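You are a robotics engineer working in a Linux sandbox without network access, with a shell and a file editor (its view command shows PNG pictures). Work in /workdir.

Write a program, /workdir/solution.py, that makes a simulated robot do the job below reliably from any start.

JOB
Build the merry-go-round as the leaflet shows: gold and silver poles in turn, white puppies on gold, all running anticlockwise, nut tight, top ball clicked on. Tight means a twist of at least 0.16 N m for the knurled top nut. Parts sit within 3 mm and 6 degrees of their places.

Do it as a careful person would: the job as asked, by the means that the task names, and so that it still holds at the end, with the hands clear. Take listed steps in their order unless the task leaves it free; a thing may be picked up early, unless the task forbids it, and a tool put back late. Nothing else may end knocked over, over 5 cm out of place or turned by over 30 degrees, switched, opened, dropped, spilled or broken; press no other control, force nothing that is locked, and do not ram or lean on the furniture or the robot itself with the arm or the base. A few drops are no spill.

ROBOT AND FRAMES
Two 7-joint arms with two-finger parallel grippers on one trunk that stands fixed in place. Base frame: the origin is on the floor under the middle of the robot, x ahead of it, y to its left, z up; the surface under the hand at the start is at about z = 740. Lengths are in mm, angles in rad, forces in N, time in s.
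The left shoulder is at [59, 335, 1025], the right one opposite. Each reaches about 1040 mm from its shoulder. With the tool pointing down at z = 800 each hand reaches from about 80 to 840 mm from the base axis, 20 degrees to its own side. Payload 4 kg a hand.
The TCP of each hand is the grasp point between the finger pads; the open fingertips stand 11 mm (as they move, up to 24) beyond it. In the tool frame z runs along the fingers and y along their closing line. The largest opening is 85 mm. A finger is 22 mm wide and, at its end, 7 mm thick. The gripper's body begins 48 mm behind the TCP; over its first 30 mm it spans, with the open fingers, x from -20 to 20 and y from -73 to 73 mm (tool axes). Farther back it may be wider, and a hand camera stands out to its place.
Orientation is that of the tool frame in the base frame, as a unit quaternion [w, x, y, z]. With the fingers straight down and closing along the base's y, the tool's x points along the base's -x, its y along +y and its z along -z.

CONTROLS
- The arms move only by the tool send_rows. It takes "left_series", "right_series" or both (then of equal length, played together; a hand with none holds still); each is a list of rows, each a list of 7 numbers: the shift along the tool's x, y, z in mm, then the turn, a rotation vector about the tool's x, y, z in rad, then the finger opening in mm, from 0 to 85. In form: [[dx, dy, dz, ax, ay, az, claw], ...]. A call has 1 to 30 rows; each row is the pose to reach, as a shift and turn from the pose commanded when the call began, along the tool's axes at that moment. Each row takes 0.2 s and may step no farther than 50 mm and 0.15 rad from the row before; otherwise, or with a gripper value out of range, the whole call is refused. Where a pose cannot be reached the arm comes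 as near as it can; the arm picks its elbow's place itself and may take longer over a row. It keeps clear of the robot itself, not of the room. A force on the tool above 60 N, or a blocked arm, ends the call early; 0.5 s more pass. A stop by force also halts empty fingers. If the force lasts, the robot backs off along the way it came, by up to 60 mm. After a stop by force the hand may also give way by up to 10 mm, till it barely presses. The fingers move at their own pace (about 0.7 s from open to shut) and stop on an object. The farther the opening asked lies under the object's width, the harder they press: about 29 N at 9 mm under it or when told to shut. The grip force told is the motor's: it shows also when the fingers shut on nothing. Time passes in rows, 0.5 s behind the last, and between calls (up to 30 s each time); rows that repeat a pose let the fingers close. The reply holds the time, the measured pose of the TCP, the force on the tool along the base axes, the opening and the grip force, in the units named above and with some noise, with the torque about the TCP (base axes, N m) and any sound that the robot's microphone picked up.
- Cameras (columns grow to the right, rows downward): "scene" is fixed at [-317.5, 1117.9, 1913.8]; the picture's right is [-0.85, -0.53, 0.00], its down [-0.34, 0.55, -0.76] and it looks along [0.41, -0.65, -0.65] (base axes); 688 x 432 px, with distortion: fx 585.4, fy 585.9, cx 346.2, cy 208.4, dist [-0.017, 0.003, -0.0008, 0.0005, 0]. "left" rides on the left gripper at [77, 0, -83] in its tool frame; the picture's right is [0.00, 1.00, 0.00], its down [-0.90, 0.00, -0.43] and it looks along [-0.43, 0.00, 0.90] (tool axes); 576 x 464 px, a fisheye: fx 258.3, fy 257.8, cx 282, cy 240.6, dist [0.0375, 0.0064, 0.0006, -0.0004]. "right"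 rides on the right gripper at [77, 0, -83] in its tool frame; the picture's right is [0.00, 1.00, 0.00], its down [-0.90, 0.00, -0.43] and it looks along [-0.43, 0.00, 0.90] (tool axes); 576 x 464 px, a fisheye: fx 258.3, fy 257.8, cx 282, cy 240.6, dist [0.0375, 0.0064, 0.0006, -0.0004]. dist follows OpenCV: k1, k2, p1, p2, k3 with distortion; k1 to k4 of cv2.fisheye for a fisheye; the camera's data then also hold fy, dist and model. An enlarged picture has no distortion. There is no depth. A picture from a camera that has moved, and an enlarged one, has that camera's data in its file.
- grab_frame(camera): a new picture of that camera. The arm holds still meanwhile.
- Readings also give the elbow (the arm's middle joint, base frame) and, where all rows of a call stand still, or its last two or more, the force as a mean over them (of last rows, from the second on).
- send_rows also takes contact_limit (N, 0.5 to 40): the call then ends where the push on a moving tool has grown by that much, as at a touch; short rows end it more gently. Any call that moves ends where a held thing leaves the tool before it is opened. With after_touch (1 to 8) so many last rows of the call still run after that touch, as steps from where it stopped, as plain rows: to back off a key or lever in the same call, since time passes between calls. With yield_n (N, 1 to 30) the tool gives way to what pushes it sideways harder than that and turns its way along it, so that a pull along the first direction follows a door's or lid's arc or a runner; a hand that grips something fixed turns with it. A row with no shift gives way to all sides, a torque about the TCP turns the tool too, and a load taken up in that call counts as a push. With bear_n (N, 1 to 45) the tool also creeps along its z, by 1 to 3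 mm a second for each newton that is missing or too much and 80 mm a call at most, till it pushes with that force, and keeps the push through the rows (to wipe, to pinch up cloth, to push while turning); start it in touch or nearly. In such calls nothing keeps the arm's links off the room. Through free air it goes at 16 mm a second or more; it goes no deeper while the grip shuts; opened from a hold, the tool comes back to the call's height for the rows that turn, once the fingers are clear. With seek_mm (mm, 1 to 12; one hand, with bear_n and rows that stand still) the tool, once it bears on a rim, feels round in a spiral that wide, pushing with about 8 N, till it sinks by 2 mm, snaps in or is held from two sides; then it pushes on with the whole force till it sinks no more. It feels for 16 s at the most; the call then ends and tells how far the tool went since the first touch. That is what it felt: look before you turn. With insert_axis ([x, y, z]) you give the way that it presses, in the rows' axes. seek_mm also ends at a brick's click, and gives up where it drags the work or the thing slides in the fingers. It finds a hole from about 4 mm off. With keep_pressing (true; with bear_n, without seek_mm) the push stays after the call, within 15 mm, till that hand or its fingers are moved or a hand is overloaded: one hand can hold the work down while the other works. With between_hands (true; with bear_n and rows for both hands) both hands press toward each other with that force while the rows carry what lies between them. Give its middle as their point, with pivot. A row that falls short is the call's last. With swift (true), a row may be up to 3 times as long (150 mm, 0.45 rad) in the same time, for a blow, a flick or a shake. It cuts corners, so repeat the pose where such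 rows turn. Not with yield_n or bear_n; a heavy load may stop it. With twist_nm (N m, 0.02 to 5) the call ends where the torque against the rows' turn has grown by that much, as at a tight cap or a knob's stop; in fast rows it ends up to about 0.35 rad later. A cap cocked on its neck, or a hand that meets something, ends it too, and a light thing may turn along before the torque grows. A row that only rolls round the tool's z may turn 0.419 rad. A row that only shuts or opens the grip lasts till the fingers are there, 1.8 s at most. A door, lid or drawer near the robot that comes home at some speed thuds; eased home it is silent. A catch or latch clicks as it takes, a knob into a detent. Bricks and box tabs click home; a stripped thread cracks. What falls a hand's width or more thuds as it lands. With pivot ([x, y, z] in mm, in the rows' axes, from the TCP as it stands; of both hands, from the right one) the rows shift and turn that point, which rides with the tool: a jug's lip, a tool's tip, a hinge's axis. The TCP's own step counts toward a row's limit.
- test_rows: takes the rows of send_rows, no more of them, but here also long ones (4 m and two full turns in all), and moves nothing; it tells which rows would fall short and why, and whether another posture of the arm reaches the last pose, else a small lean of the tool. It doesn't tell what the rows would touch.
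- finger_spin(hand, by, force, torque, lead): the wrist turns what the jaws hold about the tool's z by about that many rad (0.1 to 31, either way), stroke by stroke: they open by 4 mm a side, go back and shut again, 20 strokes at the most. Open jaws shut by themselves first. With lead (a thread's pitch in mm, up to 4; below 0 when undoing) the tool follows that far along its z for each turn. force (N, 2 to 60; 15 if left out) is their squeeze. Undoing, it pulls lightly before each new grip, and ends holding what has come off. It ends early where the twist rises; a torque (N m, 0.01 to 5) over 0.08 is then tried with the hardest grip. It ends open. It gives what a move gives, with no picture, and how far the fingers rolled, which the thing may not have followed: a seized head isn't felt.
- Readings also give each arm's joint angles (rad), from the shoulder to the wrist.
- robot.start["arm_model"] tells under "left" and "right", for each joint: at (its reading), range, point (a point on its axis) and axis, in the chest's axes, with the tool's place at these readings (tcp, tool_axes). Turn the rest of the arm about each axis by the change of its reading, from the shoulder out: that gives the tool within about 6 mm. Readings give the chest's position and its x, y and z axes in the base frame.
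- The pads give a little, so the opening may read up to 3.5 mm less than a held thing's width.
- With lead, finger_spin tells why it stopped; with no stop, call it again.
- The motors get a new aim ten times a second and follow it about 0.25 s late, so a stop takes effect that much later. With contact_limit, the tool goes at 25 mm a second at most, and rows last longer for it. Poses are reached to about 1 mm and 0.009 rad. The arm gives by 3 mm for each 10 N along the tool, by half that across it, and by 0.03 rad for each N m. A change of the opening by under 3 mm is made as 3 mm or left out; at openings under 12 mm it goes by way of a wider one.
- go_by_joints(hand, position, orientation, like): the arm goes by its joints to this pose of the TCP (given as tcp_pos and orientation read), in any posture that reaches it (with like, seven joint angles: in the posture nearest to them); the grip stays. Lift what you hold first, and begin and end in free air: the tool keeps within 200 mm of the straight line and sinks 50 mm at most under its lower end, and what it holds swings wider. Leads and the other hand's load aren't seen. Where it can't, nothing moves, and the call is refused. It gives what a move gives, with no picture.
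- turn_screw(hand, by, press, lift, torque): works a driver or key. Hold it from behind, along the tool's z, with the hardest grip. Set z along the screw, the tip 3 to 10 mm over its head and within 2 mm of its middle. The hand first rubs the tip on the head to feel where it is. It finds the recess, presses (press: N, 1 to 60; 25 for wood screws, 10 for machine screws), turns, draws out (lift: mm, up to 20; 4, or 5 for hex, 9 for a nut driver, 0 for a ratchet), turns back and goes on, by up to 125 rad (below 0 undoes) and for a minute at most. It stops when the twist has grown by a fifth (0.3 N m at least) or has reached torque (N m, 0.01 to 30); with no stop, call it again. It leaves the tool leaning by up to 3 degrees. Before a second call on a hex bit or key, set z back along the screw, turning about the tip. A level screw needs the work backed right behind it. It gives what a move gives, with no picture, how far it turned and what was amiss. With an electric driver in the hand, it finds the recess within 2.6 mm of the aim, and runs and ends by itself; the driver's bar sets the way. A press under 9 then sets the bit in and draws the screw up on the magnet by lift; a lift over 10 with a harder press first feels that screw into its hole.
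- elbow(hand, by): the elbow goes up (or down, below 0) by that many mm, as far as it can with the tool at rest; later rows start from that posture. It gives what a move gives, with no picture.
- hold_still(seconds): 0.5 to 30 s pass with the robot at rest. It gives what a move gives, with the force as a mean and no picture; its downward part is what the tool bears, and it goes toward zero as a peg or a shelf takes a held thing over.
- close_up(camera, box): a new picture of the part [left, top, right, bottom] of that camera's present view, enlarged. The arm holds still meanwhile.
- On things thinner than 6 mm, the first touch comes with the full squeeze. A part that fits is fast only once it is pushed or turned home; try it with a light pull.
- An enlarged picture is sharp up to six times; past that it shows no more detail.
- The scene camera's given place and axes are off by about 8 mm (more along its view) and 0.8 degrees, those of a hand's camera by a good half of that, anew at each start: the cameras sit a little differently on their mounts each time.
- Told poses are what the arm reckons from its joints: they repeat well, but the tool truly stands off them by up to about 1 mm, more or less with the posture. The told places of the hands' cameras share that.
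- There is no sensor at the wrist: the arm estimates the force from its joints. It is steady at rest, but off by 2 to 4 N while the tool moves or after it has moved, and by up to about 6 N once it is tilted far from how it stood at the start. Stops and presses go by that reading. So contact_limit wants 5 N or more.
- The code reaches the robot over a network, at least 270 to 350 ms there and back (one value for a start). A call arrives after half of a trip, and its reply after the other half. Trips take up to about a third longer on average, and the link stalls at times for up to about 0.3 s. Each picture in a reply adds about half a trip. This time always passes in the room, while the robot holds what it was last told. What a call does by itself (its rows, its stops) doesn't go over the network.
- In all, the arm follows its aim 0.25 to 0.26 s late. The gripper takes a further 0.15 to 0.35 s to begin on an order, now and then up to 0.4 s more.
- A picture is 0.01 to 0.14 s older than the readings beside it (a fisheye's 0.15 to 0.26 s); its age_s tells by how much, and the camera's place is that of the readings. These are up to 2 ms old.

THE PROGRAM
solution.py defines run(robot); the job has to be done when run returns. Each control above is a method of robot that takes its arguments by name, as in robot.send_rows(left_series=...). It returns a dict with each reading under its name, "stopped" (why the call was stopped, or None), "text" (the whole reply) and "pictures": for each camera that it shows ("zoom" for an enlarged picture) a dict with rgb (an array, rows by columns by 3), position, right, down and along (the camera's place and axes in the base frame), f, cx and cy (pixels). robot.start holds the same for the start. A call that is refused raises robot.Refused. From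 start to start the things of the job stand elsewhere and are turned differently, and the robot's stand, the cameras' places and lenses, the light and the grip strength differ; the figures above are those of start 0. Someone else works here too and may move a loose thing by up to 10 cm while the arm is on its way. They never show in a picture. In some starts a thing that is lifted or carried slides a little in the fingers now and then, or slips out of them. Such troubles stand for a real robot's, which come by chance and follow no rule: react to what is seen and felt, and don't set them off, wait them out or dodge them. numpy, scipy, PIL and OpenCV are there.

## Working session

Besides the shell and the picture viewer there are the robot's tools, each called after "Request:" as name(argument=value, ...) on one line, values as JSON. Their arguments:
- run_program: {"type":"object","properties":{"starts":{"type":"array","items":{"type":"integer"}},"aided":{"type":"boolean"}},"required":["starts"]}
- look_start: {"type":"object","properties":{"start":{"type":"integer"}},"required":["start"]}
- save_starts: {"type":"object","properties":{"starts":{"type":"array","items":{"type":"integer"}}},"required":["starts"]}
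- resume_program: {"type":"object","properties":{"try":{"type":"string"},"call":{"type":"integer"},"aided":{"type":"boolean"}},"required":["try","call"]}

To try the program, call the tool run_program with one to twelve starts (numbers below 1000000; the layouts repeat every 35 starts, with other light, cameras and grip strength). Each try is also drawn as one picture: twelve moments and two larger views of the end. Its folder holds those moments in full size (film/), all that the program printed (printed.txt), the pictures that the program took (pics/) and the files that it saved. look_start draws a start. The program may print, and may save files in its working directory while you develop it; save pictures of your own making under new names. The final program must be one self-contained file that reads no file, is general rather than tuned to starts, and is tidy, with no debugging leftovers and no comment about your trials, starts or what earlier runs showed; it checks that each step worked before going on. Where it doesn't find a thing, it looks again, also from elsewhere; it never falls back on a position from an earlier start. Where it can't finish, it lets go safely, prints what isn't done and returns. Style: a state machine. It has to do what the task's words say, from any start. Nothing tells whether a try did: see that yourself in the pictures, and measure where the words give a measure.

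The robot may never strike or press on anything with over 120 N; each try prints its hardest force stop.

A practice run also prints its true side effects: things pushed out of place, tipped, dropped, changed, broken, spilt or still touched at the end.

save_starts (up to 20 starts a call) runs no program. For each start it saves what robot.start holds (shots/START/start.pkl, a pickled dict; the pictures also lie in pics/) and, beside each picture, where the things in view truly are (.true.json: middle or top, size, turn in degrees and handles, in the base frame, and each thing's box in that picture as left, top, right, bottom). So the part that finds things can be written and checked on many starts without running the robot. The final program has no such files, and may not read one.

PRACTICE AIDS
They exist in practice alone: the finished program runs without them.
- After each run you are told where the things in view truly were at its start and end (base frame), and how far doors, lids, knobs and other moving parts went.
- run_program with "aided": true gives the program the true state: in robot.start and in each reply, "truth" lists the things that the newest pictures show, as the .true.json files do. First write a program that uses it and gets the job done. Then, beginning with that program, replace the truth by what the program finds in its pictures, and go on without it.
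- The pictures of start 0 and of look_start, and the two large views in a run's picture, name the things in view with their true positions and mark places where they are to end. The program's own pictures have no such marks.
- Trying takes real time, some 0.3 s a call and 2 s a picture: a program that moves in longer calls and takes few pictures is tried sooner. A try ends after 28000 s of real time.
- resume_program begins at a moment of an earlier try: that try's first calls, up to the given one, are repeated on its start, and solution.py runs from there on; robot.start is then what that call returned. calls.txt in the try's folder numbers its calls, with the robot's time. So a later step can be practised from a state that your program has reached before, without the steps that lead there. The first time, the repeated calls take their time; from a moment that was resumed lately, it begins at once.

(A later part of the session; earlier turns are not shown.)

```bash
cd /workdir/dev; cat src/20_parts.py src/55_find.py
```

```text
# ---------------------------------------------------------------- the things

TABLE, TRAY_HEIGHT, BORE, ROD_TOP, POLE_TOP = 740.0, 18.0, 4.45, 214.0, 96.0
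UPRIGHT, GLOBE = [np.eye(4)], 19.5 * Z
BALL_APPROACHES = [(0, 0, 7, 0), (25, 0, 6, 0.2), (-25, 0, 6, 0.2), (45, 0, 4.5, 1), (-45, 0, 4.5, 1), (0, 6, 6, 2), (0, -6, 6, 2)]


def spins(count, period=2 * np.pi):
    return [pose(R=turn(Z, angle)) for angle in np.arange(count) * period / count]


def skews(most, pace):
    """Turns about z to either side by up to so many degrees, the smallest first."""
    return [pose(R=turn(Z, np.radians(angle))) for angle in sorted(np.arange(-most, most + 1, pace), key=abs)]


def overturned(height):
    """A turn upside down about a level axis at this height."""
    return pose(2 * height * Z, turn(Y, np.pi))


def standing(shape, R):
    """The pose with this attitude in which the shape's lowest point is at height zero."""
    return pose(-(shape.skin[:, 0] @ R[2]).min() * Z, R)


def lying(height, rise=0.0, headings=spins(12, np.pi)):
    """Rest poses with the part's z axis level, or rising by an angle, and its origin at this height."""
    return [spin @ pose([0, 0, height], turn(Y, np.pi / 2 - rise)) for spin in headings]


Style = namedtuple('Style', 'width point grip cost')


def styles(width, point, across, depth, tilts, cost=0.0, facing=np.eye(3)):
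    """Ways to hold a part by a point, the earlier tilts (in degrees) being preferred.

    The point lies `depth` behind the fingertips and `across` off the pads' middle. The fingers close
    along the y axis of `facing`. A style's grip is the part's pose in the tool frame.
    """
    on_pad = [across, 0, fingertip(width) - depth]
    return [Style(width, np.array(point), pose(on_pad, tool_axes(0, np.radians(tilt)).T) @ inverse(pose(point, facing)), cost + 0.15 * rank)
            for rank, tilt in enumerate(tilts)]


def low_styles(width, point, overlap, tilts, cost, facing=np.eye(3), plumb=0):
    """Grips close over the table: the lowest corner of the pads reaches past the held point only by the overlap.

    `plumb` is the tilt at which the tool points straight down when the part lies on the table.
    """
    leans = np.radians(np.subtract(tilts, plumb))
    return [styles(width, point, overlap * np.sin(lean) - 11 * np.sign(lean), overlap * np.cos(lean), [tilt], cost + 0.15 * rank, facing)[0]
            for rank, (tilt, lean) in enumerate(zip(tilts, leans))]


def fallen_styles(width, point, overlap, cost=3, facing=np.eye(3)):
    """Grips for a part that lies on its side; the slanting ones let it be stood up."""
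    tilts = np.array([45, 57, 70, 90, 110, 128])
    return [style for sign in (1, -1) for style in low_styles(width, point, overlap, sign * tilts, cost, facing, sign * 90)]


def puppy_styles(half_turn):
    """A puppy is held by its flanks; one that lies on a flank, from nose to tail or from a foot to what is above it."""
    grips = styles(12, 18.5 * Z, 0, 6.5, (-20, 20, -25, 25, -16, 16, -35, 35, 0), 0, half_turn)
    for sign in (1, -1):
        grips += styles(12, 16 * Z, 0, 6.5, sign * np.array([45, 60, 90, 125, 140, 175]), 4, half_turn)
    for overlap, cost in ((4.5, 3), (2, 5)):
        grips += fallen_styles(53.7, [1.65, 0, 29.3], overlap, cost, turn(Z, np.pi / 2) @ half_turn)
        for roll in (np.pi / 2, -np.pi / 2):
            grips += low_styles(35.6, [18.5, 0, 20.3], overlap, (0, 25, -25), cost, turn(X, roll) @ half_turn)
            grips += low_styles(32.5, [-22, 0, 17.4], overlap, (0, 25, -25), cost + 2, turn(X, roll) @ half_turn)
    return grips


def ball_styles(T):
    """The top ball rests in any pose and is taken from any side: best by its globe alone, else over globe and neck."""
    grips = []
    for spin, (tilt, across, depth, cost) in itertools.product(spins(24), BALL_APPROACHES):
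        facing = T[:3, :3].T @ spin[:3, :3]
        grip = styles(25, GLOBE, across, depth, (tilt,), 0, facing)[0].grip
        points = carry(grip, BALL.shape.skin[:, 0])
        span = points[(np.abs(points[:, 0]) < 12) & (points[:, 2] < fingertip(25) + 1), 1]
        width = np.ptp(span)
        grips.append(Style(width, GLOBE, shifted(grip, -(span.min() + width / 2) * Y), cost + 3 * abs(grip[1, 2]) + 4 * (width > 25.5)))
    return grips


class Kind:
    """A kind of thing: its shape, the colour it is sought by, the poses it may rest in and how it is held.

    `sides` are the turns about its axis by which it may be gripped, `seatings` those in which it may
    be built in, and `flips` the turns upside down that leave it the same. `stances` are its rest poses,
    grouped by the side that is up; the high ones are not usual.
    For a thing on which others may come to lie, `deck` gives the height of its top at x and y.
    """

    def __init__(self, name, shape, colour, rests=UPRIGHT, grips=(), sides=spins(24), seatings=spins(24), flips=False, deck=None):
        self.name, self.shape, self.colour, self.rests, self.deck = name, shape, colour, rests, deck
        self.grips, self.sides, self.seatings = grips, sides, seatings
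        self.stances = [list(alike) for _, alike in itertools.groupby(rests, lambda rest: rest[2].round(3).tolist())]
        self.usual_rests = [rest for rest in rests if carry(rest, shape.middle)[2] < 1.2 * shape.middle[2]]
        self.flips = [np.eye(4)] + [overturned(shape.middle[2])] * flips


def pole_shape(collar, colour):
    return square([(0, 0), (3, 0), (3, collar - 4), (5.5, collar - 4), (5.5, collar), (3, collar), (3, POLE_TOP - 4),
                   (1.5, POLE_TOP), (0, POLE_TOP)], colour)


def puppy_shape(colour):
    outline = [(-26.2, 1), (-15.2, 2.5), (-9.7, 7), (9.8, 7), (16.3, 2.5), (25.8, 2.5), (17.6, 13), (19.8, 19), (21.8, 24.2),
               (26.3, 25), (28.3, 27), (28.5, 29.5), (27.3, 31.5), (24.8, 32.3), (23.3, 35.5), (20.3, 37.6), (17.3, 38.1),
               (14.3, 37.2), (12, 34.5), (11.3, 31), (11.1, 27), (8.3, 23.2), (3.3, 23.9), (-2.7, 23.9), (-8.7, 23),
               (-13.2, 21.5), (-16.7, 22.7), (-19.7, 25.5), (-21.3, 29.5), (-21.4, 33), (-23.1, 33.8), (-25.2, 30),
               (-24.7, 25), (-22.2, 20.5), (-19.4, 17.5), (-18.7, 13)]
    hole = square([(3.35, 20), (5, 20), (5, 23.8), (3.35, 23.8)]).only(lambda x, y, z: (np.maximum(abs(x), abs(y)) < 3.5) & (z > 23.5) | (z == 20))
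    return prism(outline, 6, colour) + hole


def ball_shape():
    globe = [(round(12.6 * np.cos(a), 3), GLOBE[2] + 12.6 * np.sin(a)) for a in np.linspace(-0.883, np.pi / 2, 14)]
    return lathe([(0, 8), (4.2, 8), (4.2, 0), (8, 0), *globe], RED, 1.5)


def tray_deck(x, y):
    return np.where((abs(x) < BOARD.half[0]) & (abs(y) < BOARD.half[1]), TRAY_HEIGHT, -np.inf)


def round_deck(radii, heights):
    return lambda x, y: np.interp(np.hypot(x, y), radii, heights, right=-np.inf)


def peg(x, y, height=8):
    return tube(0, 3.5, 0, height, spacing=4).at(pose([x, y, TRAY_HEIGHT]))


POLE_HOLDERS = [pose([-62, y, TRAY_HEIGHT]) for y in 95 - 38 * np.arange(6)]
CRADLES = [pose([x, y, TRAY_HEIGHT], turn(Z, -np.pi / 2)) for x in (-120, -68) for y in (-78, 0, 78)]
SOCKETS = [spin @ pose([64, 0, 6]) for spin in spins(6)]
SOCKET = square([(3.35, 0), (7, 0), (7, 14), (5.2, 14), (3.35, 11)], GOLD)
ROD = lathe([(0, 24), (4, 24), (4, ROD_TOP - 1), (3, ROD_TOP), (0, ROD_TOP)])
ROD_TIP = ROD.only(lambda x, y, z: z > ROD_TOP - 30)
BOARD = block(150, 118, 0, TRAY_HEIGHT, WOOD, 8)
SLANTS = (25, -25, 45, -45)
SKEWS = skews(20, 5)

LEAFLET = Kind('leaflet', prism([(0, 0), (146, 268), (165, 0)], 211, WHITE, 10).only(lambda x, y, z: x < 0.55 * z + 2), WHITE, SKEWS)
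POLE_TRAY = Kind('pole tray', BOARD + joined(
    [block(7.5, 7.5, 0, 16, spacing=4).at(T) for T in POLE_HOLDERS] + [peg(-116, y) for y in (89, 32, -14, -56, -95)]
    + [peg(-11, -95), peg(56, 20, 20)]).plain(), WOOD, SKEWS, deck=tray_deck)
PUPPY_TRAY = Kind('puppy tray', BOARD + joined(
    [block(31, 9.5, 0, 5, spacing=4).at(T @ pose([1.3, 0, 0])) for T in CRADLES] + [peg(58, 0, 20)]).plain(), WOOD, SKEWS,
    deck=tray_deck)
BASE = Kind('base', lathe([(0, 6), (92, 6), (92, 15.6), (85, 15.6), (85, 24), (0, 24)], RED, 4) + ROD, RED,
            deck=round_deck([85], [24]))
RING = Kind('bearing ring', tube(BORE, 18, 0, 9, WHITE), WHITE, UPRIGHT + lying(18), flips=True,
            grips=styles(36, 7 * Z, 6, 3, (-35, -39)) + low_styles(36, 5 * Z, 3.3, (0, 20, -20, 45, -45), 1)
            + fallen_styles(36, 4.5 * Z, 5, 6))
TURNTABLE = Kind('turntable', tube(BORE, 86, 0, 6, TEAL, 4) + tube(BORE, 15, 6, 27, WHITE, 2.5) + joined([SOCKET.at(T) for T in SOCKETS]),
                 TEAL, spins(8, np.pi / 3), styles(30, 17.5 * Z, 4, 6, (-36, -40)) + styles(30, 17 * Z, 0, 8, (0,), 1),
                 deck=round_deck([86], [6]))
DRUM = Kind('drum', tube(BORE, 23, 0, 44, TEAL + STRIPED, 2.5), TEAL + STRIPED, UPRIGHT + lying(23),
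            styles(46, 23 * Z, 2, 10, (-38, -44, -50, -57, 75, 90, 45, 0)), flips=True)
SPACER = Kind('spacer', tube(BORE, 11, 0, 33, GOLD), GOLD, UPRIGHT + lying(11),
              styles(22, 20 * Z, 3, 7, (-36, -42)) + styles(22, 17 * Z, 0, 5, (-50, 75, 90, 45, 0), 0.5), flips=True)
POLE_GRIPS = (styles(6, 85 * Z, 0, 11, (0, 15, -15, 28, -28)) + fallen_styles(6, 64 * Z, 2.6)
              + fallen_styles(6, 88 * Z, 2.6, 6) + fallen_styles(6, 6 * Z, 2.6, 8))
GOLD_POLE = Kind('gold pole', pole_shape(46, GOLD), GOLD, spins(4, np.pi / 2) + lying(8, -0.054, spins(48)), POLE_GRIPS, spins(4), spins(4))
SILVER_POLE = Kind('silver pole', pole_shape(27, PLAIN), WHITE, spins(4, np.pi / 2) + lying(6.5, -0.038, spins(48)), POLE_GRIPS, spins(4), spins(4))
POLES = GOLD_POLE, SILVER_POLE
POLE_LOOKALIKES = [spins(4, np.pi / 2), [pose(slide * Z) @ flip for slide in range(-42, 43, 3) for flip in (np.eye(4), overturned(POLE_TOP / 2))]]
ON_FLANKS, ON_ENDS = [turn(X, np.pi / 2), turn(X, -np.pi / 2)], [turn(Y, pitch) for pitch in (1.469, -1.605, -3.036)]
PUPPY_RESTS = spins(24) + [spin @ rest for rest in [standing(puppy_shape(PLAIN), R) for R in ON_FLANKS + ON_ENDS] for spin in spins(24)]
PUPPY_GRIPS = puppy_styles(np.eye(3)) + puppy_styles(turn(Z, np.pi))
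WHITE_PUPPY = Kind('white puppy', puppy_shape(WHITE), WHITE, PUPPY_RESTS, PUPPY_GRIPS, spins(1), spins(1))
BROWN_PUPPY = Kind('brown puppy', puppy_shape(BROWN), BROWN, PUPPY_RESTS, PUPPY_GRIPS, spins(1), spins(1))
CANOPY = Kind('canopy', lathe([(BORE, 9), (84, 9), (84, 0), (88, 0), (88, 12), (14, 31), (14, 47.7), (BORE, 47.7)], GOLD, 3.5)
              .painted(RED + STRIPED, lambda x, y, z: (z > 12) & (np.hypot(x, y) > 14.5)), RED, deck=round_deck([14, 88], [31, 12]),
              grips=styles(28, 40 * Z, 0, 7, (0,)) + styles(28, 41 * Z, 0, 5, (15, -15), 1) + low_styles(28, 41 * Z, 7, SLANTS[:2], 3))
BEAD = Kind('bead', lathe([(BORE, 0), (9, 0), (12, 3.5), (13.2, 8), (12, 12.5), (9, 16), (BORE, 16)], TEAL, 1.5), TEAL,
            UPRIGHT + lying(13.2), low_styles(26.4, 8 * Z, 5.8, (0,), 0) + low_styles(26.4, 8 * Z, 6, SLANTS, 3)
            + fallen_styles(26.4, 8 * Z, 5, 6), flips=True)
NUT = Kind('nut', lathe([(4.3, 0), (7, 0), (7, 4), (13.8, 4), (13.8, 11.4), (13.2, 12), (4.3, 12)], GOLD, 1.5), GOLD,
           UPRIGHT + lying(13.8) + [overturned(6)],
           low_styles(27.6, 8 * Z, 5, (0,), 0) + low_styles(27.6, 8 * Z, 5.5, SLANTS, 2) + fallen_styles(27.6, 8 * Z, 5, 6)
           + [style for sign in (1, -1) for style in low_styles(27.6, 8 * Z, 2, sign * np.array([120, 126]), 8, plumb=sign * 180)])
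BALL = Kind('top ball', ball_shape(), RED, UPRIGHT + lying(8.2, 0.235, spins(18)) + lying(16.2, -0.21, spins(12)), ball_styles, spins(1))
NECK = BALL.shape.only(lambda x, y, z: z < 9.5)
POLE_TIP_GRIPS = styles(6, 90 * Z, 0, 5, (0, 15, -15))
PRESS_ON_BALL = [styles(0, 32 * Z, 0, -5, (0,), 0, spin[:3, :3])[0] for spin in spins(24)]


class Thing:
    """One thing on the table. It may ride on another, its carrier.

    `misses` are places where it was sought in vain, and `fumbles` tool poses at which a grip on it failed.
    """

    def __init__(self, kind):
        self.kind, self.shape, self.carrier, self.offset = kind, kind.shape, None, None
        self.misses, self.fumbles = [], []

    @property
    def T(self):
        return self.carrier.T @ self.offset if self.carrier else self.offset

    @property
    def middle(self):
        return carry(self.T, self.shape.middle)

    @property
    def grips(self):
        return self.kind.grips(self.T) if callable(self.kind.grips) else self.kind.grips

    @property
    def like_rests(self):
        """The rest poses that have the same side up as the thing has now."""
        return max(self.kind.stances, key=lambda rests: rests[0][2, :3] @ self.T[2, :3])

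    def rides_on(self, other):
        return self is other or (self.carrier is not None and self.carrier.rides_on(other))

    def put(self, T, carrier=None):
        self.carrier, self.offset = carrier, inverse(carrier.T) @ T if carrier else T

    def shift_to(self, T):
        self.put(T, self.carrier)

    @contextlib.contextmanager
    def supposed(self, T):
        """Lets the thing be elsewhere while a plan is tried."""
        truth = self.carrier, self.offset
        self.put(T)
        yield
        self.carrier, self.offset = truth
# ---------------------------------------------------------------- finding

def grid(pace):
    return np.meshgrid(np.arange(100, 1000, pace), np.arange(-700, 700, pace), indexing='ij')


def best_views(views, point, count):
    """The views that look down on the point most steeply."""
    usable = [view for view in views if view.sees(point[None], [])[0]]
    return sorted(usable, key=lambda view: np.linalg.norm((view.eye - point)[:2]))[:count]


def mosaic(views, points, colour, solids):
    """How much of a colour the views agree to see at these points, apart from that of known things."""
    votes, looks = np.zeros(points.shape[:-1]), np.full(points.shape[:-1], 0.02)
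    for view in views:
        heed = view.frames(points) * unit(view.eye - points)[..., 2] ** 8
        votes += heed * view.sample(view.unexplained(colour, solids), points)
        looks += heed
    return votes / looks


def table_outline(views):
    """The corners of the rectangle that the green mat fills."""
    x, y = grid(8)
    green = mosaic(views, np.stack([x, y, np.full(x.shape, TABLE)], -1), GREEN, []) > 0.6
    green = cv2.morphologyEx(green.astype(np.uint8), cv2.MORPH_OPEN, np.ones((3, 3))) > 0
    return cv2.boxPoints(cv2.minAreaRect(np.float32(np.c_[x[green], y[green]])))


def blobs(views, kind, scene, but, level):
    """Places on the table where the kind's colour stands out in a patch of about its size, the clearest first."""
    size = np.sort(kind.shape.half)[1]
    pace = np.clip(size / 4, 3, 12)
    x, y = grid(pace)
    floor = scene.floor(np.stack([x, y, np.full(x.shape, TABLE)], -1), but) if level is None else np.full(x.shape, level)
    points = np.stack([x, y, floor + min(kind.shape.middle[2] + kind.shape.half[2], 25)], -1)
    seen = mosaic(views, points, kind.colour, scene.solids(but))
    patch = cv2.GaussianBlur(seen, (0, 0), 0.5 * size / pace) - 0.8 * cv2.GaussianBlur(seen, (0, 0), 1.3 * size / pace)
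    peaks = (patch == cv2.dilate(patch, np.ones((5, 5)))) & (patch > 0.03)
    peaks = [(height, place) for height, place in zip(patch[peaks], points[peaks])
             if scene.inside_table(place) > 0 and (size > 50 or scene.within_reach(place))]
    peaks.sort(key=lambda peak: -peak[0])
    return [place for height, place in peaks[:8 if size < 50 else 3] if height > 0.25 * peaks[0][0]]


def resting(shape, rests, place, floors):
    """The poses in which a thing may rest on one of these floors with its middle over the place."""
    return [shifted(rest, [*(place - carry(rest, shape.middle))[:2], floor]) for rest in rests for floor in floors]


def sightings(views, thing, scene, but, level=None):
    """Poses in which the thing may lie, on this level if it is known, the likeliest first with their likeness."""
    shape, solids = thing.shape, scene.solids(but)
    size = np.sort(shape.half)[1]
    pace, found = np.clip(size / 8, 2, 8), []
    for place in blobs(views, thing.kind, scene, but, level):
        near = best_views(views, place, 3 if size < 50 else 5)
        for floor in (scene.floors(place, 20, but) if level is None else [level]) if near else ():
            start = scan(near, shape, resting(shape, thing.kind.usual_rests, place, [floor]), max(0.7 * size, 12), pace, solids)[1]
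            T, quality = fit(near, shape, start, [5, 5, 3, 0.005, 0.005, 0.1], solids, 1.5 * pace)
            T = raised(T, start[2, 3])
            borne = level is not None or np.abs(scene.floors(carry(T, shape.middle), 6, but) - floor).min() < 7
            plausible = borne and (size > 50 or scene.gap(shape, T, but) > -7)
            found.append((scan(near, shape, [T], 2, 2, solids)[0] * (0.5 + 0.5 * quality) * (1 if plausible else 0.35), T))
    return sorted(found, key=lambda sighting: -sighting[0])


def presence(views, thing, scene):
    """How much the views look as if the thing were where it is thought to be."""
    if thing.T is None:
        return 0.0
    near = best_views(views, thing.middle, 3)
    return scan(near, thing.shape, [thing.T], 2, 2, scene.solids(scene.riders(thing)))[0] if near else 1.0


def find(views, things, scene, level=None):
    """Puts things where pictures from high above show them, the clearest first; a pose known so far is favoured."""
    but, options = [rider for thing in things for rider in scene.riders(thing)], []
    taken = {twin: twin.middle[:2] for twin in scene.things
             if twin not in but and twin.T is not None and any(twin.kind is thing.kind for thing in things)}
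    for thing in things:
        poses = [(1.5 * presence(views, thing, scene) + 0.08, thing.T)] if thing.T is not None else []
        for likeness, T in poses + [sighting for sighting in sightings(views, thing, scene, but, level) if sighting[0] > 0.04]:
            place = carry(T, thing.shape.middle)[:2]
            options.append((likeness * 0.4 ** sum(np.linalg.norm(place - miss[:2]) < 15 for miss in thing.misses), thing, T, place))
    for _, thing, T, place in sorted(options, key=lambda option: -option[0]):
        if thing not in taken and all(np.linalg.norm(place - other) > 18 for other in taken.values()):
            taken[thing] = place
            if thing.T is None or not np.allclose(T, thing.T):
                thing.put(T)


def about(T, point, R):
    """The pose T, turned by R about a point of its own frame."""
    centre = carry(T, point)
    return pose(centre - R @ centre, R) @ T


def best_of(fits):
    return max(fits, key=lambda found: found.quality)


def with_neck(views, T, solids):
    """The fit of the top ball whose globe is about where T has it; its neck is sought where red shows beside that."""
    ways = [z * Z + np.sqrt(1 - z * z) * flat(2.4 * k) for k, z in enumerate(steps(-1, 1, 0.005))]
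    starts = [about(T, GLOBE, least_turn(T[:3, 2], way)) for way in ways]
    necks, merit = np.array([carry(start, NECK.skin[::3, 0]) for start in starts]), 0
    for view in views:
        beside = np.linalg.norm(np.cross(carry(T, GLOBE) - view.eye, unit(necks - view.eye)), axis=-1) > 14
        merit += (beside * view.sample(view.unexplained(RED, solids) + view.colours[RED] - 1, necks)).sum(1)
    return best_of(fit(views, BALL.shape, starts[k], [1, 1, 1, 0.2, 0.2, 0.2], solids, 3, pivot=GLOBE) for k in np.argsort(-merit)[:3])


def propped(views, thing, floors, solids):
    """Likely poses of a thing that leans on others: the best of all attitudes are varied to find better ones."""
    shape, dice = thing.shape, np.random.default_rng(len(thing.misses))

    def ranked(starts, reach, pace):
        return sorted((scan(views, shape, [T], reach, pace, solids) for T in starts), key=lambda found: -found[0])[:14]

    attitudes = Rotation.random(700 // len(floors), dice).as_matrix()
    best = ranked(resting(shape, [standing(shape, R) for R in attitudes], thing.middle, floors), *((32, 4) if shape.radius < 60 else (48, 8)))
    for spread in (0.2, 0.13, 0.08):
        varied = [shifted(about(T, shape.middle, turn(dice.normal(size=3), spread)), 20 * spread * dice.normal(0.3) * Z)
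                  for _, T in best for _ in range(9)]
        best = ranked([T for _, T in best] + varied, 6, 2)
    return [T for _, T in best[:7]]


def measured(views, thing, scene):
    """The pose of a loose thing from close views; it is first sought as it lay, then at rest near there, then in any pose."""
    shape, solids = thing.shape, scene.solids(scene.riders(thing))

    def rated(T, lean, reach):
        T, quality = fit(views, shape, T, [3, 3, 3, lean, lean, 0.1], solids, reach)
        shown = np.prod([likeness(view, shape, T, np.zeros((1, 3)), solids, 1)[1] + 0.02 for view in views]) ** (1 / len(views))
        borne = 1 - 0.25 * ramp(abs(scene.gap(shape, T, scene.riders(thing))), 6, 9)
        return Fit(T, float(quality * borne * ramp(shown, 0.1, 0.35) * ramp(scan(views, shape, [T], 1, 1, solids)[0], 0.05, 0.2)))

    def settled(start):
        free = rated(rated(start, 0.001, 3).T, 0.15, 2.5)
        if thing.kind is BALL:
            return rated(with_neck(views, free.T, solids).T, 0.15, 1.5)
        slope = angle_between(free.T[:3, 2], Z)
        rest = min((angle_between(rest[:3, 2], Z) for rest in thing.kind.rests), key=lambda angle: abs(angle - slope))
        if abs(rest - slope) > 0.12 or thing.kind in POLES:
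            return free
        level = rated(about(free.T, shape.middle, turn(unit(np.cross(Z, free.T[:3, 2])), rest - slope)), 0.001, 1.5)
        return level if level.quality > free.quality - 0.05 else free

    def leaning(start):
        T = fit(views, shape, start, [4, 4, 4, 0.2, 0.2, 0.2], solids, max(4, shape.radius / 8)).T
        if thing.kind is TURNTABLE:
            face_up = T if T[2, 2] > 0 else T @ overturned(3)
            T = scan(views, shape, [face_up @ spin for spin in spins(15, np.pi / 3)], 0, 1, solids)[1]
        for alike in POLE_LOOKALIKES if thing.kind in POLES else ():
            T = best_of(fit(views, shape, T @ other, [1, 1, 1, 0.03, 0.03, 0.03], solids, 1.5) for other in alike).T
        return rated(rated(T, 0.15, 2.5).T, 0.15, 1.5)

    best = settled(thing.T)
    if best.quality < SURE:
        turns = [about(thing.T, shape.middle, turn(Z, angle)) for angle in (0, 0.12, -0.12, np.pi)]
        best = best_of([best] + [settled(scan(views, shape, starts, 6, 1, solids)[1]) for starts in (turns[:1], turns[1:])])
    if best.quality < GOOD + 0.05:
        starts = resting(shape, thing.kind.rests, thing.middle, scene.floors(thing.middle, 12, [thing]))
        starts += [about(shifted(starts[0], 8 * Z), shape.middle, turn(flat(angle), lean))
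                   for angle in np.arange(8) * np.pi / 4 for lean in (0.2, 0.45)]
        ranked = sorted((scan(views, shape, [T], 16, 2, solids) for T in starts), key=lambda found: -found[0])
        best = best_of([best] + [settled(T) for _, T in ranked[:5]])
    if best.quality < GOOD and thing.misses:
        best = best_of([best, *map(leaning, propped(views, thing, scene.floors(thing.middle, 25, [thing]), solids))])
    if thing.kind is NUT:
        neck_down, neck_up = sorted((best, settled(best.T @ overturned(8))), key=lambda found: found.T[2, 2], reverse=True)
        best = neck_up if neck_up.quality > neck_down.quality - 0.17 else neck_down
    return best


def located(views, shape, starts, reach, doubt, solids, **options):
    """The pose of a part of the merry-go-round, which lies near one of the starts, most likely the first."""
    return best_of(fit(views, shape, T, doubt, solids, 3, **options)
                   for T in (starts[0], scan(views, shape, starts, reach, 1, solids)[1]))


def leanings(upright):
    """Poses that a pole may have within the play of its socket, the upright one first."""
    return [upright] + [about(upright, 5 * Z, turn(upright[:3, :3] @ [a, b, 0], 0.03))
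                        for a, b in itertools.product(range(-2, 3), repeat=2) if a or b]


def in_fingers(view, shape, grip, pivot, solids):
    """The pose of a held part, which may have slid down and swung between the pads; the ball may also have rolled."""
    closing, expected = view.tool[:3, 1], view.tool @ grip
    level = unit(np.cross(closing, Z))
    axes = np.column_stack([level, closing, np.cross(level, closing)])

    def settled(sag, swing, roll, loose):
        start = about(shifted(expected, -sag * Z), pivot, turn(closing, swing) @ turn(level, roll))
        T, quality = fit([view], shape, start, [0.4, 0.8, 0.6 * loose, 0.01 + abs(roll) / 4, 0.015 * loose, 0.01], solids, 1 + loose / 2, axes, pivot)
        return Fit(T, quality - 0.03 * (loose > 1) - 0.3 * np.hypot(swing, roll))

    best = settled(0, 0, 0, 1)
    swings = (0,) if best.quality > GOOD else (0, 0.07, -0.07, 0.16, -0.16)
    rolls = (0, 0.2, -0.2) if shape is BALL.shape else (0,)
    for sags in np.arange(0, 25, 2.5).reshape(2, -1):
        best = best_of([best] + [settled(*slip, 3) for slip in itertools.product(sags, swings, rolls)])
        if best.quality > GOOD + 0.05 and np.linalg.norm(carry(best.T, pivot) - carry(expected, pivot)) < 6:
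            break
    return best
```

```bash
cd /workdir/dev; cat src/30_vision.py src/60_plan.py
```

```text
# ---------------------------------------------------------------- seeing

def chroma(rgb):
    """Redness, blueness and brightness, as logarithms."""
    red, green, blue = np.moveaxis(np.log(rgb.astype(np.float32) + 6), -1, 0)
    return np.stack([red - green, blue - green, green], -1)


def table_colour(rgb):
    """The chroma of the green cutting mat, against which all colours are judged."""
    values = chroma(cv2.blur(rgb, (3, 3))).reshape(-1, 3)
    middle = np.array([-0.32, -0.15])
    for reach in (0.18, 0.1, 0.06):
        middle = np.median(values[np.linalg.norm(values[:, :2] - middle[:2], axis=1) < reach], axis=0)
    return middle


def ramp(values, nothing, full):
    return np.clip((values - nothing) / (full - nothing), 0, 1)


def pixels(picture, local):
    """Where points of the camera's frame lie in its picture."""
    side, depth = local[..., :2], local[..., 2:]
    if picture.get('model') == 'fisheye':
        radius = np.maximum(np.linalg.norm(side, axis=-1, keepdims=True), 1e-6)
        angle = np.arctan2(radius, depth)
        side = side / radius * angle * np.polyval([*picture['dist'][::-1], 1], angle ** 2)
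    else:
        side = side / np.maximum(depth, 1e-3)
    return side * [picture['f'], picture.get('fy', picture['f'])] + [picture['cx'], picture['cy']]


def in_frame(picture, local, border=3):
    spot = pixels(picture, local)
    inside = (spot > border) & (spot < np.array(picture['rgb'].shape[1::-1]) - border)
    return inside.all(-1) & (unit(local)[..., 2] > 0.5)


class View:
    """A picture of a hand's camera, with the pose that the hand had."""

    def __init__(self, picture, hand):
        self.picture, self.hand = picture, hand
        axes = orthonormal(np.column_stack([picture['right'], picture['down'], picture['along']]))
        self.tool = pose(hand.T[:3, 3], axes @ LENS[:3, :3].T)
        self.screens = hand.bodies(self.tool)
        self.blurs = {}

    @property
    def eye(self):
        return carry(self.tool, self.hand.lens[:3, 3])

    def local(self, points):
        return carry(inverse(self.tool @ self.hand.lens), points)

    def grain(self, point):
        """The size of a pixel at this point, in mm."""
        return np.linalg.norm(point - self.eye) / self.picture['f']

    def frames(self, points):
        return in_frame(self.picture, self.local(points))

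    def sees(self, points, solids):
        seen = self.frames(points)
        for shape, T in self.screens + solids:
            if seen.any():
                back = inverse(T)
                seen[seen] = ~shape.hides(carry(back, points[seen]), carry(back, self.eye))
        return seen

    def sample(self, image, points):
        spot = pixels(self.picture, self.local(points)).astype(np.float32)
        return cv2.remap(image, spot[..., 0], spot[..., 1], cv2.INTER_LINEAR, borderMode=cv2.BORDER_REPLICATE)

    def tones(self, blur):
        """The blurred picture on a scale where equal steps stand out equally."""
        blur = round(2 * blur) / 2
        if blur not in self.blurs:
            scale = 120 / np.exp(self.hand.green[2])
            self.blurs[blur] = cv2.GaussianBlur(np.sqrt(self.picture['rgb'].astype(np.float32) * np.float32(scale) + 8), (0, 0), blur)
        return self.blurs[blur]

    def noise(self):
        """The slope that the tones have where there is no edge."""
        tones = self.tones(1)
        return np.median(np.linalg.norm(tones[2::4, ::4] - tones[:-2:4, ::4], axis=2)) / 2

    def colours(self):
        """For each colour, how well each pixel matches it."""
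        rgb = cv2.GaussianBlur(self.picture['rgb'], (0, 0), 0.6 if self.picture['f'] < 400 else 1.2)
        red, blue, light = np.moveaxis((chroma(rgb) - self.hand.green).astype(np.float32), -1, 0)
        maps = {RED: ramp(red, 0.75, 0.95) * ramp(blue + 0.2 * red, -0.12, 0.05),
                TEAL: ramp(blue - 0.35 * red, 0.06, 0.13) * ramp(red, 0.22, 0.1) * ramp(light, -0.9, -0.6),
                GOLD: np.maximum(ramp(blue + 0.75 * red, -0.05, -0.2) * ramp(blue, -0.25, -0.4),
                                 ramp(blue + 1.5 * red, 0.5, 0.38) * ramp(blue, -0.02, -0.1) * ramp(light, 0.3, 0.45)),
                WHITE: ramp(red, 0.15, 0.24) * ramp(red, 0.58, 0.47) * ramp(blue, -0.12, -0.02) * ramp(light, 0.1, 0.35),
                BROWN: ramp(red - 0.5 * blue, 0.76, 0.9) * ramp(blue + 0.2 * red, 0.0, -0.1),
                WOOD: ramp(red, 0.36, 0.46) * ramp(red, 0.95, 0.8) * ramp(blue, -0.02, -0.1) * ramp(blue, -0.6, -0.45),
                GREEN: ramp(np.hypot(red, 1.5 * blue), 0.24, 0.14)}
        return maps | {colour + STRIPED: np.maximum(maps[colour], maps[WHITE]) for colour in (RED, TEAL)}

    def unexplained(self, colour, solids):
        """Where the picture shows this colour and none of the known things accounts for it."""
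        known = np.zeros(self.picture['rgb'].shape[:2], np.uint8)
        for shape, T in solids:
            own = shape.colours % STRIPED == colour % STRIPED
            if colour == WHITE or colour >= STRIPED:
                own |= (shape.colours == WHITE) | (shape.colours >= STRIPED) | (shape is SILVER_POLE.shape)
            points = carry(T, shape.skin[own, 0])
            points = points[in_frame(self.picture, self.local(points), -20)]
            reach = int(np.clip(shape.radius / 30, 2, 8) / self.grain(T[:3, 3]) + 1.5)
            for spot in pixels(self.picture, self.local(points)).round().astype(int).tolist():
                cv2.circle(known, spot, reach, 1, -1)
        return self.colours[colour] * (1 - known)

    def contour(self, shape, T, solids, most):
        """The edge points of a shape that this view shows, in the shape's frame."""
        points, across, outer = shape.contour(carry(inverse(T), self.eye), most, lambda points: self.frames(carry(T, points)))
        seen = self.sees(carry(T, points), solids)
        return points[seen], across[seen], outer[seen]

    def edges(self, points, across, reach):
        """How far along `across` the nearest clear edge lies from each point, and how clear it is."""
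        grain = self.grain(points.mean(0))
        reach = max(reach, 1.5 * grain)
        steps = np.linspace(-1.5 * reach, 1.5 * reach, 2 * int(min(3 * reach / grain, 40)) + 3)
        blur = max(1.0, (steps[1] - steps[0]) / grain)
        tones = self.sample(self.tones(blur), points[:, None] + steps[:, None] * across[:, None])
        slope = np.linalg.norm(np.gradient(tones, axis=1), axis=2) * blur * grain / (steps[1] - steps[0])
        left, middle, right = slope[:, :-2], slope[:, 1:-1], slope[:, 2:]
        merit = np.where((middle >= left) & (middle > right), np.sqrt(middle) * np.exp(-0.5 * (steps[1:-1] / reach) ** 2), 0)
        best = np.arange(len(points)), merit.argmax(1)
        nudge = (left[best] - right[best]) / (2 * (left[best] - 2 * middle[best] + right[best]) - 1e-9)
        return (steps[1:-1][best[1]] + np.clip(nudge, -1, 1) * (steps[1] - steps[0]),
                ramp(middle[best] - 3 * self.noise, 0, 0.22) * (merit[best] > 0))


def likeness(view, shape, T, shifts, solids, pace):
    """How much the view looks like the shape at each of these shifts from T, and how much of it is in view."""
    eye = carry(inverse(T), view.eye)
    inside, colours, share = shape.face(eye, 90, lambda points: view.frames(carry(T, points)))
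    seen = view.sees(carry(T, inside), solids)
    share *= seen.sum() / max(len(seen), 1)
    rim, across, outer = view.contour(shape, T, solids, 90) if share > 0.1 else ([], [], [])
    if len(rim) < 12:
        return np.zeros(len(shifts)), 0.0
    inside, colours = carry(T, inside[seen])[None] + shifts[:, None], colours[seen]
    rim, across = carry(T, rim)[None] + shifts[:, None], across @ T[:3, :3].T
    grain = view.grain(T[:3, 3])
    blur = max(1.0, 0.5 * pace / grain)

    def step(way):
        ahead, behind = (view.sample(view.tones(blur), rim + sign * blur * grain * way) for sign in (1, -1))
        return ramp(np.linalg.norm(ahead - behind, axis=-1), 0.1, 1.2)

    def match(colour):
        def mean(colour_map):
            return view.sample(view.colours[colour_map], inside[:, colours == colour]).mean(1)
        if colour < STRIPED:
            return mean(colour)
        return ramp(mean(colour), 0, 0.7) * ramp(mean(colour - STRIPED), -0.03, 0.1) * ramp(mean(WHITE), -0.02, 0.2)

    sharp = (step(across) - 0.7 * step(np.cross(across, unit(view.eye - T[:3, 3])))).mean(1)
    tints = [(match(colour), np.sqrt(count)) for colour, count in Counter(colours).items() if colour != PLAIN and count > 2]
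    if not tints:
        return 2 * sharp * (1 - view.sample(view.colours[GOLD], inside).mean(1)), share
    tint = np.exp(np.average([np.log(share + 0.03) for share, _ in tints], 0, [weight for _, weight in tints]))
    main = Counter(colours[colours != PLAIN]).most_common(1)[0][0]
    spill = 0.0
    if outer.any():
        spill = view.sample(view.colours[main], rim[:, outer] + (2.5 * grain + 0.6 * pace) * across[outer]).mean(1)
    return tint * (1 - 0.8 * spill) ** 2 * (0.5 + np.maximum(sharp, 0)), share


def scan(views, shape, starts, reach, pace, solids):
    """The likeliest pose among level shifts of the given poses, with its likeness."""
    steps = np.arange(-round(reach / pace), round(reach / pace) + 1) * pace
    shifts = np.array([(x, y, 0.0) for x in steps for y in steps])
    best = (-1.0, starts[0])
    for T in starts:
        scores, shares = zip(*[likeness(view, shape, T, shifts, solids, pace) for view in views])
        total = np.array(shares) @ np.array(scores) / max(sum(shares), 0.6)
        if total.max() > best[0]:
            best = (float(total.max()), shifted(T, shifts[total.argmax()]))
    return best


def robust_step(rows, gaps, weights, scale, stiffness, pull):
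    """The step that closes the gaps best, heeding outliers ever less, against springs to the start."""
    step = np.zeros(rows.shape[1])
    for k in range(8):
        heed = weights / (1 + ((gaps - rows @ step) / (0.15 + 0.3 * scale * 0.7 ** k)) ** 2)
        step = np.linalg.solve(rows.T @ (rows * heed[:, None]) + np.diag(stiffness), rows.T @ (heed * gaps) - stiffness * pull)
    return step


def narrowing(reach, least):
    return [*np.geomspace(max(reach, least), least, 2 + int(3 * np.log(max(reach / least, 1)))), least]


Fit = namedtuple('Fit', 'T quality')
FAIR, GOOD, SURE = 0.5, 0.75, 0.9


def share_found(across, gap, clear, grain):
    """The share of a shape's edges that the picture shows; edges of a rare direction count for more."""
    alike = ((across @ across.T) ** 8).mean(1)
    return float(np.average((clear > 0.1) & (np.abs(gap) < 0.3 + grain), weights=1 / (alike + 0.08)))


def fit(views, shape, T, doubt, solids, reach=2.5, axes=np.eye(3), pivot=None):
    """Lays the shape's edges on those of the pictures.

    `doubt` tells how far T may be off along and about the three axes. The quality is the share of
    edges that were found, in the view that fits worst.
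    """
    pivot = shape.middle if pivot is None else pivot
    stiffness, moved = 1 / np.array([*doubt, 0.2]) ** 2, np.zeros(7)
    for k, scale in enumerate(narrowing(reach, 0.5)):
        if k % 3 == 0:
            contours = [(view, *view.contour(shape, T, solids, 320)[:2]) for view in views]
            contours = [contour for contour in contours if len(contour[1]) > 25]
            if not contours:
                return Fit(T, 0.0)
        centre, rows, gaps, weights, found = carry(T, pivot), [], [], [], []
        for view, points, across in contours:
            points, across = carry(T, points), across @ T[:3, :3].T
            gap, clear = view.edges(points, across, scale)
            grain = view.grain(centre)
            rows.append(np.c_[across @ axes, np.cross(points - centre, across) @ axes, np.ones(len(gap))])
            gaps.append(gap - moved[6])
            weights.append(clear * 25 / (0.1 + grain) ** 2 / max(len(gap), 150))
            found.append((across, gap, clear, grain))
        step = robust_step(np.vstack(rows), np.concatenate(gaps), np.concatenate(weights), scale, stiffness, moved)
        moved += step
        swing = turn(axes @ step[3:6], 1)
        T = pose(centre + axes @ step[:3] - swing @ centre, swing) @ T
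    return Fit(T, min(share_found(*edges) for edges in found))


def calibrate(views, shape, T, solids):
    """Corrects the place of the hand's camera from views from all sides of one thing, whose height is known."""
    hand = views[0].hand
    stiffness = 1 / np.array([50, 50, 0.01, 0.3] + [10] * 3 + [0.03] * 3 + [0.3, 1]) ** 2
    apparent = []
    for view in views:
        rough = scan([view], shape, [T], 15, 1.5, solids)[1]
        rough = scan([view], shape, [rough], 3, 1, solids)[1]
        apparent.append(fit([view], shape, rough, [3, 3, 3, 0.01, 0.01, 0.03], solids).T)
    for scale in (1.5, 2, 1.5, 1, 0.7, 0.5, 0.5):
        rows, gaps, weights, found = [], [], [], []
        for view, seeming in zip(views, apparent):
            local, across, _ = view.contour(shape, seeming, solids, 320)
            if len(local) < 40:
                return Fit(T, 0.0)
            points, across = carry(seeming, local), across @ seeming[:3, :3].T
            gap, clear = view.edges(points, across, scale)
            camera, grain = (view.tool @ hand.lens)[:3, :3], view.grain(T[:3, 3])
            rows.append(np.c_[across, np.cross(points - T[:3, 3], across)[:, 2], -across @ camera,
                              -np.cross(points - view.eye, across) @ camera, np.ones(len(gap)), np.full(len(gap), grain)])
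            gaps.append(gap + ((points - carry(T, local)) * across).sum(1))
            weights.append(clear)
            found.append(share_found(across, gap, clear, grain))
        step = robust_step(np.vstack(rows), np.concatenate(gaps), np.concatenate(weights),
                           scale if apparent[0] is T else 30, stiffness, 0)
        T = pose(T[:3, 3] + step[:3], turn(Z, step[3]) @ T[:3, :3])
        hand.lens = hand.lens @ pose(step[4:7], turn(step[7:10], 1))
        apparent = [T] * len(views)
    return Fit(T, float(min(found)))
# ---------------------------------------------------------------- planning

HOVER, WAITING = 11.0, np.array([300, 460, 1085.0])
Pick = namedtuple('Pick', 'hand style flip grip tool opening cost')


def upward(T, height):
    """Poses from T up to this height over it, closer together at first."""
    return [shifted(T, Z * h) for h in (0, 5, 12, 22, 36, 60, 100, 150) if h < height] + [shifted(T, Z * height)]


@functools.cache
def guarded(opening):
    """The surface points of the fingers and of the rest of the hand, with the distance that each is to keep."""
    points = gripper(opening).skin[:, 0]
    behind = fingertip(opening) - points[:, 2]
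    margins = np.interp(behind, [0, 4, 12, 30, 120], [-0.7, 1, 1, 2, 6])
    return [(points[part], margins[part]) for part in (behind < 40, behind >= 40)]


def crowding(scene, opening, poses, but=(), slack=0.0):
    """A cost that grows as the gripper comes nearer to things along these poses; infinite if too near."""
    rooms = []
    for T in poses:
        rooms.append([scene.clearance(carry(T, points), margins, but) for points, margins in guarded(round(opening))])
        if min(rooms[-1]) < -slack:
            return np.inf
    fingers, body = np.transpose(rooms)
    return 2.5 * np.exp(-fingers[1:].min(initial=30) / 2) + 2 * np.exp(-body.min() / 5)


def approach_height(thing):
    return 2 * min(thing.shape.radius, 25) + 5


def pick_cost(scene, thing, style, tool):
    """The best opening for taking the thing with the tool at this pose, and what its narrowness costs."""
    if not np.isfinite(crowding(scene, style.width, [tool], [thing])):
        return np.inf, None
    for extra, cost in ((14, 0), (10, 0.3), (6, 1.0)):
        cost += crowding(scene, style.width + extra, upward(tool, approach_height(thing)))
        if np.isfinite(cost):
            return cost, style.width + extra
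    return np.inf, None


def place_cost(scene, thing, width, seat, tool, entry, slack):
    """The best opening for letting go with the tool at this pose, and what narrowness and a blocked view cost."""
    path = upward(tool, entry + HOVER)
    down = crowding(scene, width, path, [thing], slack)
    sight = np.linspace(carry(path[-1], LENS[:3, 3]), carry(seat, thing.shape.middle) + Z * (entry + HOVER), 24)
    blind = 4.0 * (scene.clearance(sight, np.zeros(len(sight)), [thing]) < 7)
    for extra, cost in ((10, 0), (6, 0.5)) if np.isfinite(down) else ():
        cost += blind + max(down, crowding(scene, width + extra, path, [thing], slack))
        if np.isfinite(cost):
            return cost, width + extra
    return np.inf, None


def strain(hand, tool, height):
    """How hard it is for the arm to come down to this pose; it keeps out of the place where the other one waits."""
    apart = np.linalg.norm((carry(tool, [0 * Z, -300 * Z]) - WAITING * [1, -hand.arm.side, 1])[:, :2], axis=1).min() - 200
    if apart < 0 or tool[2, 2] > 0.05:
        return np.inf
    effort = hand.arm.posture([shifted(tool, Z * height), tool], hand.angles)[1]
    return effort + 2 * np.exp(-apart / 25) if effort < MARGINAL or hand.load else np.inf


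def distrust(thing, tool):
    """What it costs to grip in a way like those that have failed."""
    likeness = sum(np.exp(-np.linalg.norm((tool - T)[:3, 3]) / 25) * ([0, 4, 3] @ (tool[:3, :3] * T[:3, :3]).sum(0) ** 16) for T in thing.fumbles)
    return likeness if likeness < 16 else np.inf


def cheapest(options, cost_of):
    """The best of options that each start with a lower bound of their cost; cost_of gives the rest of it."""
    best = (np.inf, None, None)
    for bound, *option in sorted(options, key=lambda option: option[0]):
        if bound >= best[0] - 0.2 or not np.isfinite(bound):
            break
        cost, detail = cost_of(*option)
        if bound + cost < best[0]:
            best = (bound + cost, option, detail)
    return best


Place = namedtuple('Place', 'seat opening cost')


def plan_place(hand, thing, width, grip, seat, entry):
    """The best way for the hand to put a part that it holds so into its seat, or None."""
    options, slack = [], hand.scene.slack + 1.2 * bool(hand.load)
    for turned in (seat @ spin for spin in thing.kind.seatings):
        tool = turned @ inverse(grip)
        options.append((strain(hand, tool, entry + HOVER + 15), turned, tool))
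    cost, option, opening = cheapest(options, lambda *poses: place_cost(hand.scene, thing, width, *poses, entry, slack))
    return Place(option[0], opening, cost) if option else None


def plan_pick(hands, thing, grips, then=lambda *_: 0.0):
    """The best way to take the thing; `then` gives the cost of going on with a hand, style and grip."""
    options = []
    for hand, style, flip, side in itertools.product(hands, grips, thing.kind.flips, thing.kind.sides):
        tool = thing.T @ flip @ side @ inverse(style.grip)
        if tool[2, 2] < -0.45:
            cost = style.cost - hand.arm.side * tool[1, 3] / 250 + 3 * abs(tool[2, 1]) + distrust(thing, tool)
            options.append((cost + strain(hand, tool, approach_height(thing)), hand, style, flip, side, tool))
    onward = {}

    def cost_of(hand, style, flip, side, tool):
        key = hand, id(style), id(side) if len(thing.kind.seatings) < len(thing.kind.sides) else None
        if key not in onward:
            onward[key] = then(hand, style, style.grip @ inverse(side))
        if not np.isfinite(onward[key]):
            return np.inf, None
        cost, opening = pick_cost(hand.scene, thing, style, tool)
        return cost + onward[key], opening

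    cost, option, opening = cheapest(options, cost_of)
    if not option:
        return None
    hand, style, flip, side, tool = option
    return Pick(hand, style, flip, style.grip @ inverse(side), tool, opening, cost)


def obstacles(hands, thing, suspects):
    """The fewest of the suspects without which the thing could be gripped; the earlier ones are rather left."""
    def grippable(gone):
        with contextlib.ExitStack() as stack:
            for other in gone:
                stack.enter_context(other.supposed(None))
            return plan_pick(hands, thing, thing.grips)

    if not grippable(suspects):
        return []
    for spared in suspects:
        fewer = [other for other in suspects if other is not spared]
        suspects = fewer if grippable(fewer) else suspects
    return suspects


def any_grips(scene, thing):
    """Grips for a part in an awkward place or pose; they are tried wherever two of its faces lie opposite."""
    dice, (points, normals), up = np.random.default_rng(0), thing.shape.skin.transpose(1, 0, 2), thing.T[2, :3]
    grips = []
    for k in dice.choice(np.flatnonzero(np.abs(normals @ up) < 0.72), 4000):
        closing, (tilt, across, depth) = normals[k], dice.uniform([-1.05, -10, 2], [1.05, 10, 9])
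        approach = turn(closing, tilt) @ unit(closing * (closing @ up) - up)
        from_contact = inverse(pose(points[k], np.column_stack([np.cross(closing, approach), closing, approach])))
        local = carry(from_contact, points)
        x, y, z = local[(np.abs(local[:, 0] + across) < 11) & (local[:, 2] < depth)].T
        width = -y.min()
        if y.max() < 0.6 and 4 < width < 70 and np.hypot(x, z)[y < 0.6 - width].min() < 1.5 + 0.15 * width:
            point = points[k] - width / 2 * closing
            style = Style(width, point, pose([across, width / 2, fingertip(width) - depth]) @ from_contact,
                          np.linalg.norm(point - points.mean(0)) / 8 + abs(across) / 8 + 5 / depth)
            if np.isfinite(pick_cost(scene, thing, style, thing.T @ inverse(style.grip))[0]):
                grips.append(style)
                if len(grips) == 60:
                    break
    return grips


def ways_out(scene, thing):
    """Level shifts that bring a hemmed-in part more into the open, the best first."""
    points = carry(thing.T, thing.shape.skin[::3, 0])
    bottom = points[:, 2].min() + 2
    body = points[points[:, 2] > bottom]
    walls = np.concatenate([carry(T, shape.skin[:, 0]) for shape, T in scene.solids([thing])])
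    walls, ways = KDTree(walls[walls[:, 2] > bottom, :2]), []
    for way in map(flat, np.arange(24) * np.pi / 12):
        rubbing = 0.0
        for length in range(10, 101, 10):
            shift = length * way
            rubbing = max(rubbing, -scene.clearance(body + shift, np.zeros(len(body)), [thing]))
            if scene.inside_table(thing.middle + shift) > 50:
                ways.append((min(walls.query((body + shift)[:, :2])[0].mean(), 45) - 3 * rubbing - 0.05 * length, shift))
    present = walls.query(body[:, :2])[0].mean()
    return [shift for merit, shift in sorted(ways, key=lambda entry: -entry[0]) if merit > present - 6]


def plan_drag(hands, thing):
    """A hand, a pose in which its shut fingertips press on the part, and a shift that draws the part free; or None."""
    scene, dice, presses = hands[0].scene, np.random.default_rng(len(thing.misses)), []
    points, normals = thing.shape.skin.transpose(1, 0, 2)
    tops = carry(thing.T, points[normals @ thing.T[2, :3] > 0.8])
    tops = tops[tops[:, 2] > np.median(tops[:, 2]) - 2]
    corners = np.array([(x, y, fingertip(0)) for x in (-9.5, 9.5) for y in (-6, 6)])
    for top, (yaw, side, lean) in zip(dice.choice(tops, 900), dice.uniform(0, [2 * np.pi, 2 * np.pi, 1], (900, 3))):
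        R = turn(flat(side), lean) @ tool_axes(yaw)
        tool = pose(top - min(corners @ R.T, key=lambda corner: corner[2]), R)
        if len(presses) < 80 and np.isfinite(crowding(scene, 0, upward(tool, 100), [thing])):
            presses += [(strain(hand, tool, 40) + 2 * lean + np.linalg.norm(top - thing.middle) / 12, hand, tool) for hand in hands]
    presses = sorted((press for press in presses if np.isfinite(press[0])), key=lambda press: press[0])
    for shift, (_, hand, tool) in itertools.product(ways_out(scene, thing)[:60], presses):
        path = [shifted(tool, share * shift) for share in np.linspace(0.1, 1, 10)]
        if np.isfinite(crowding(scene, 0, path + upward(path[-1], 100), [thing]) + hand.arm.posture([tool, path[-1]])[1]):
            return hand, tool, shift
    return None


def viewpoint(point, R, distance, sideways, downward):
    """The tool pose at which the camera sees the point in a given part of its picture."""
    sight = R @ LENS[:3, :3] @ unit([np.tan(sideways), np.tan(downward), 1])
    return pose(point - distance * sight - R @ LENS[:3, 3], R)


def plan_views(hand, shape, T, focus, radius, R, but):
    """Two tool poses with this orientation that show the shape round the focus from well apart, or None.

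    For a fallen pole, only the angle round its axis counts.
    """
    scene, point, nearest = hand.scene, carry(T, focus), max(155, 3 * radius)
    solids, options = scene.solids(but), []
    fallen_pole = T[:3, 2] * (shape.half[2] > 5 * shape.half[0] and T[2, 2] < 0.8)
    for scale, sideways, downward in itertools.product((1, 1.3, 1.7), (-0.5, 0, 0.5), (-0.6, -0.3, 0, 0.2)):
        tool = viewpoint(point, R, scale * nearest, sideways, downward)
        eye = carry(tool, LENS[:3, 3])
        if unit(eye - point)[2] < 0.3 or hand.arm.posture([tool])[1] > 2.5 or hand.room(tool) < 27:
            continue
        edges = carry(T, shape.contour(carry(inverse(T), eye), 60, lambda p: np.linalg.norm(p - focus, axis=1) < radius)[0])
        seen = np.ones(len(edges), bool)
        for body, place in hand.bodies(tool) + solids:
            seen[seen] = ~body.hides(carry(inverse(place), edges[seen]), carry(inverse(place), eye))
        if len(edges) and seen.mean() > 0.4:
            options.append((seen.mean() ** 2 / scale, eye - point - fallen_pole * (fallen_pole @ (eye - point)), tool))
    pairs = [(a[0] * b[0] * np.sin(min(angle_between(a[1], b[1]), 0.95)) ** 2, a[2], b[2])
             for a, b in itertools.combinations(options, 2) if angle_between(a[1], b[1]) > 0.45]
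    if not pairs:
        return None
    return sorted(max(pairs, key=lambda pair: pair[0])[1:], key=lambda tool: np.linalg.norm(tool[:3, 3] - hand.T[:3, 3]))
```

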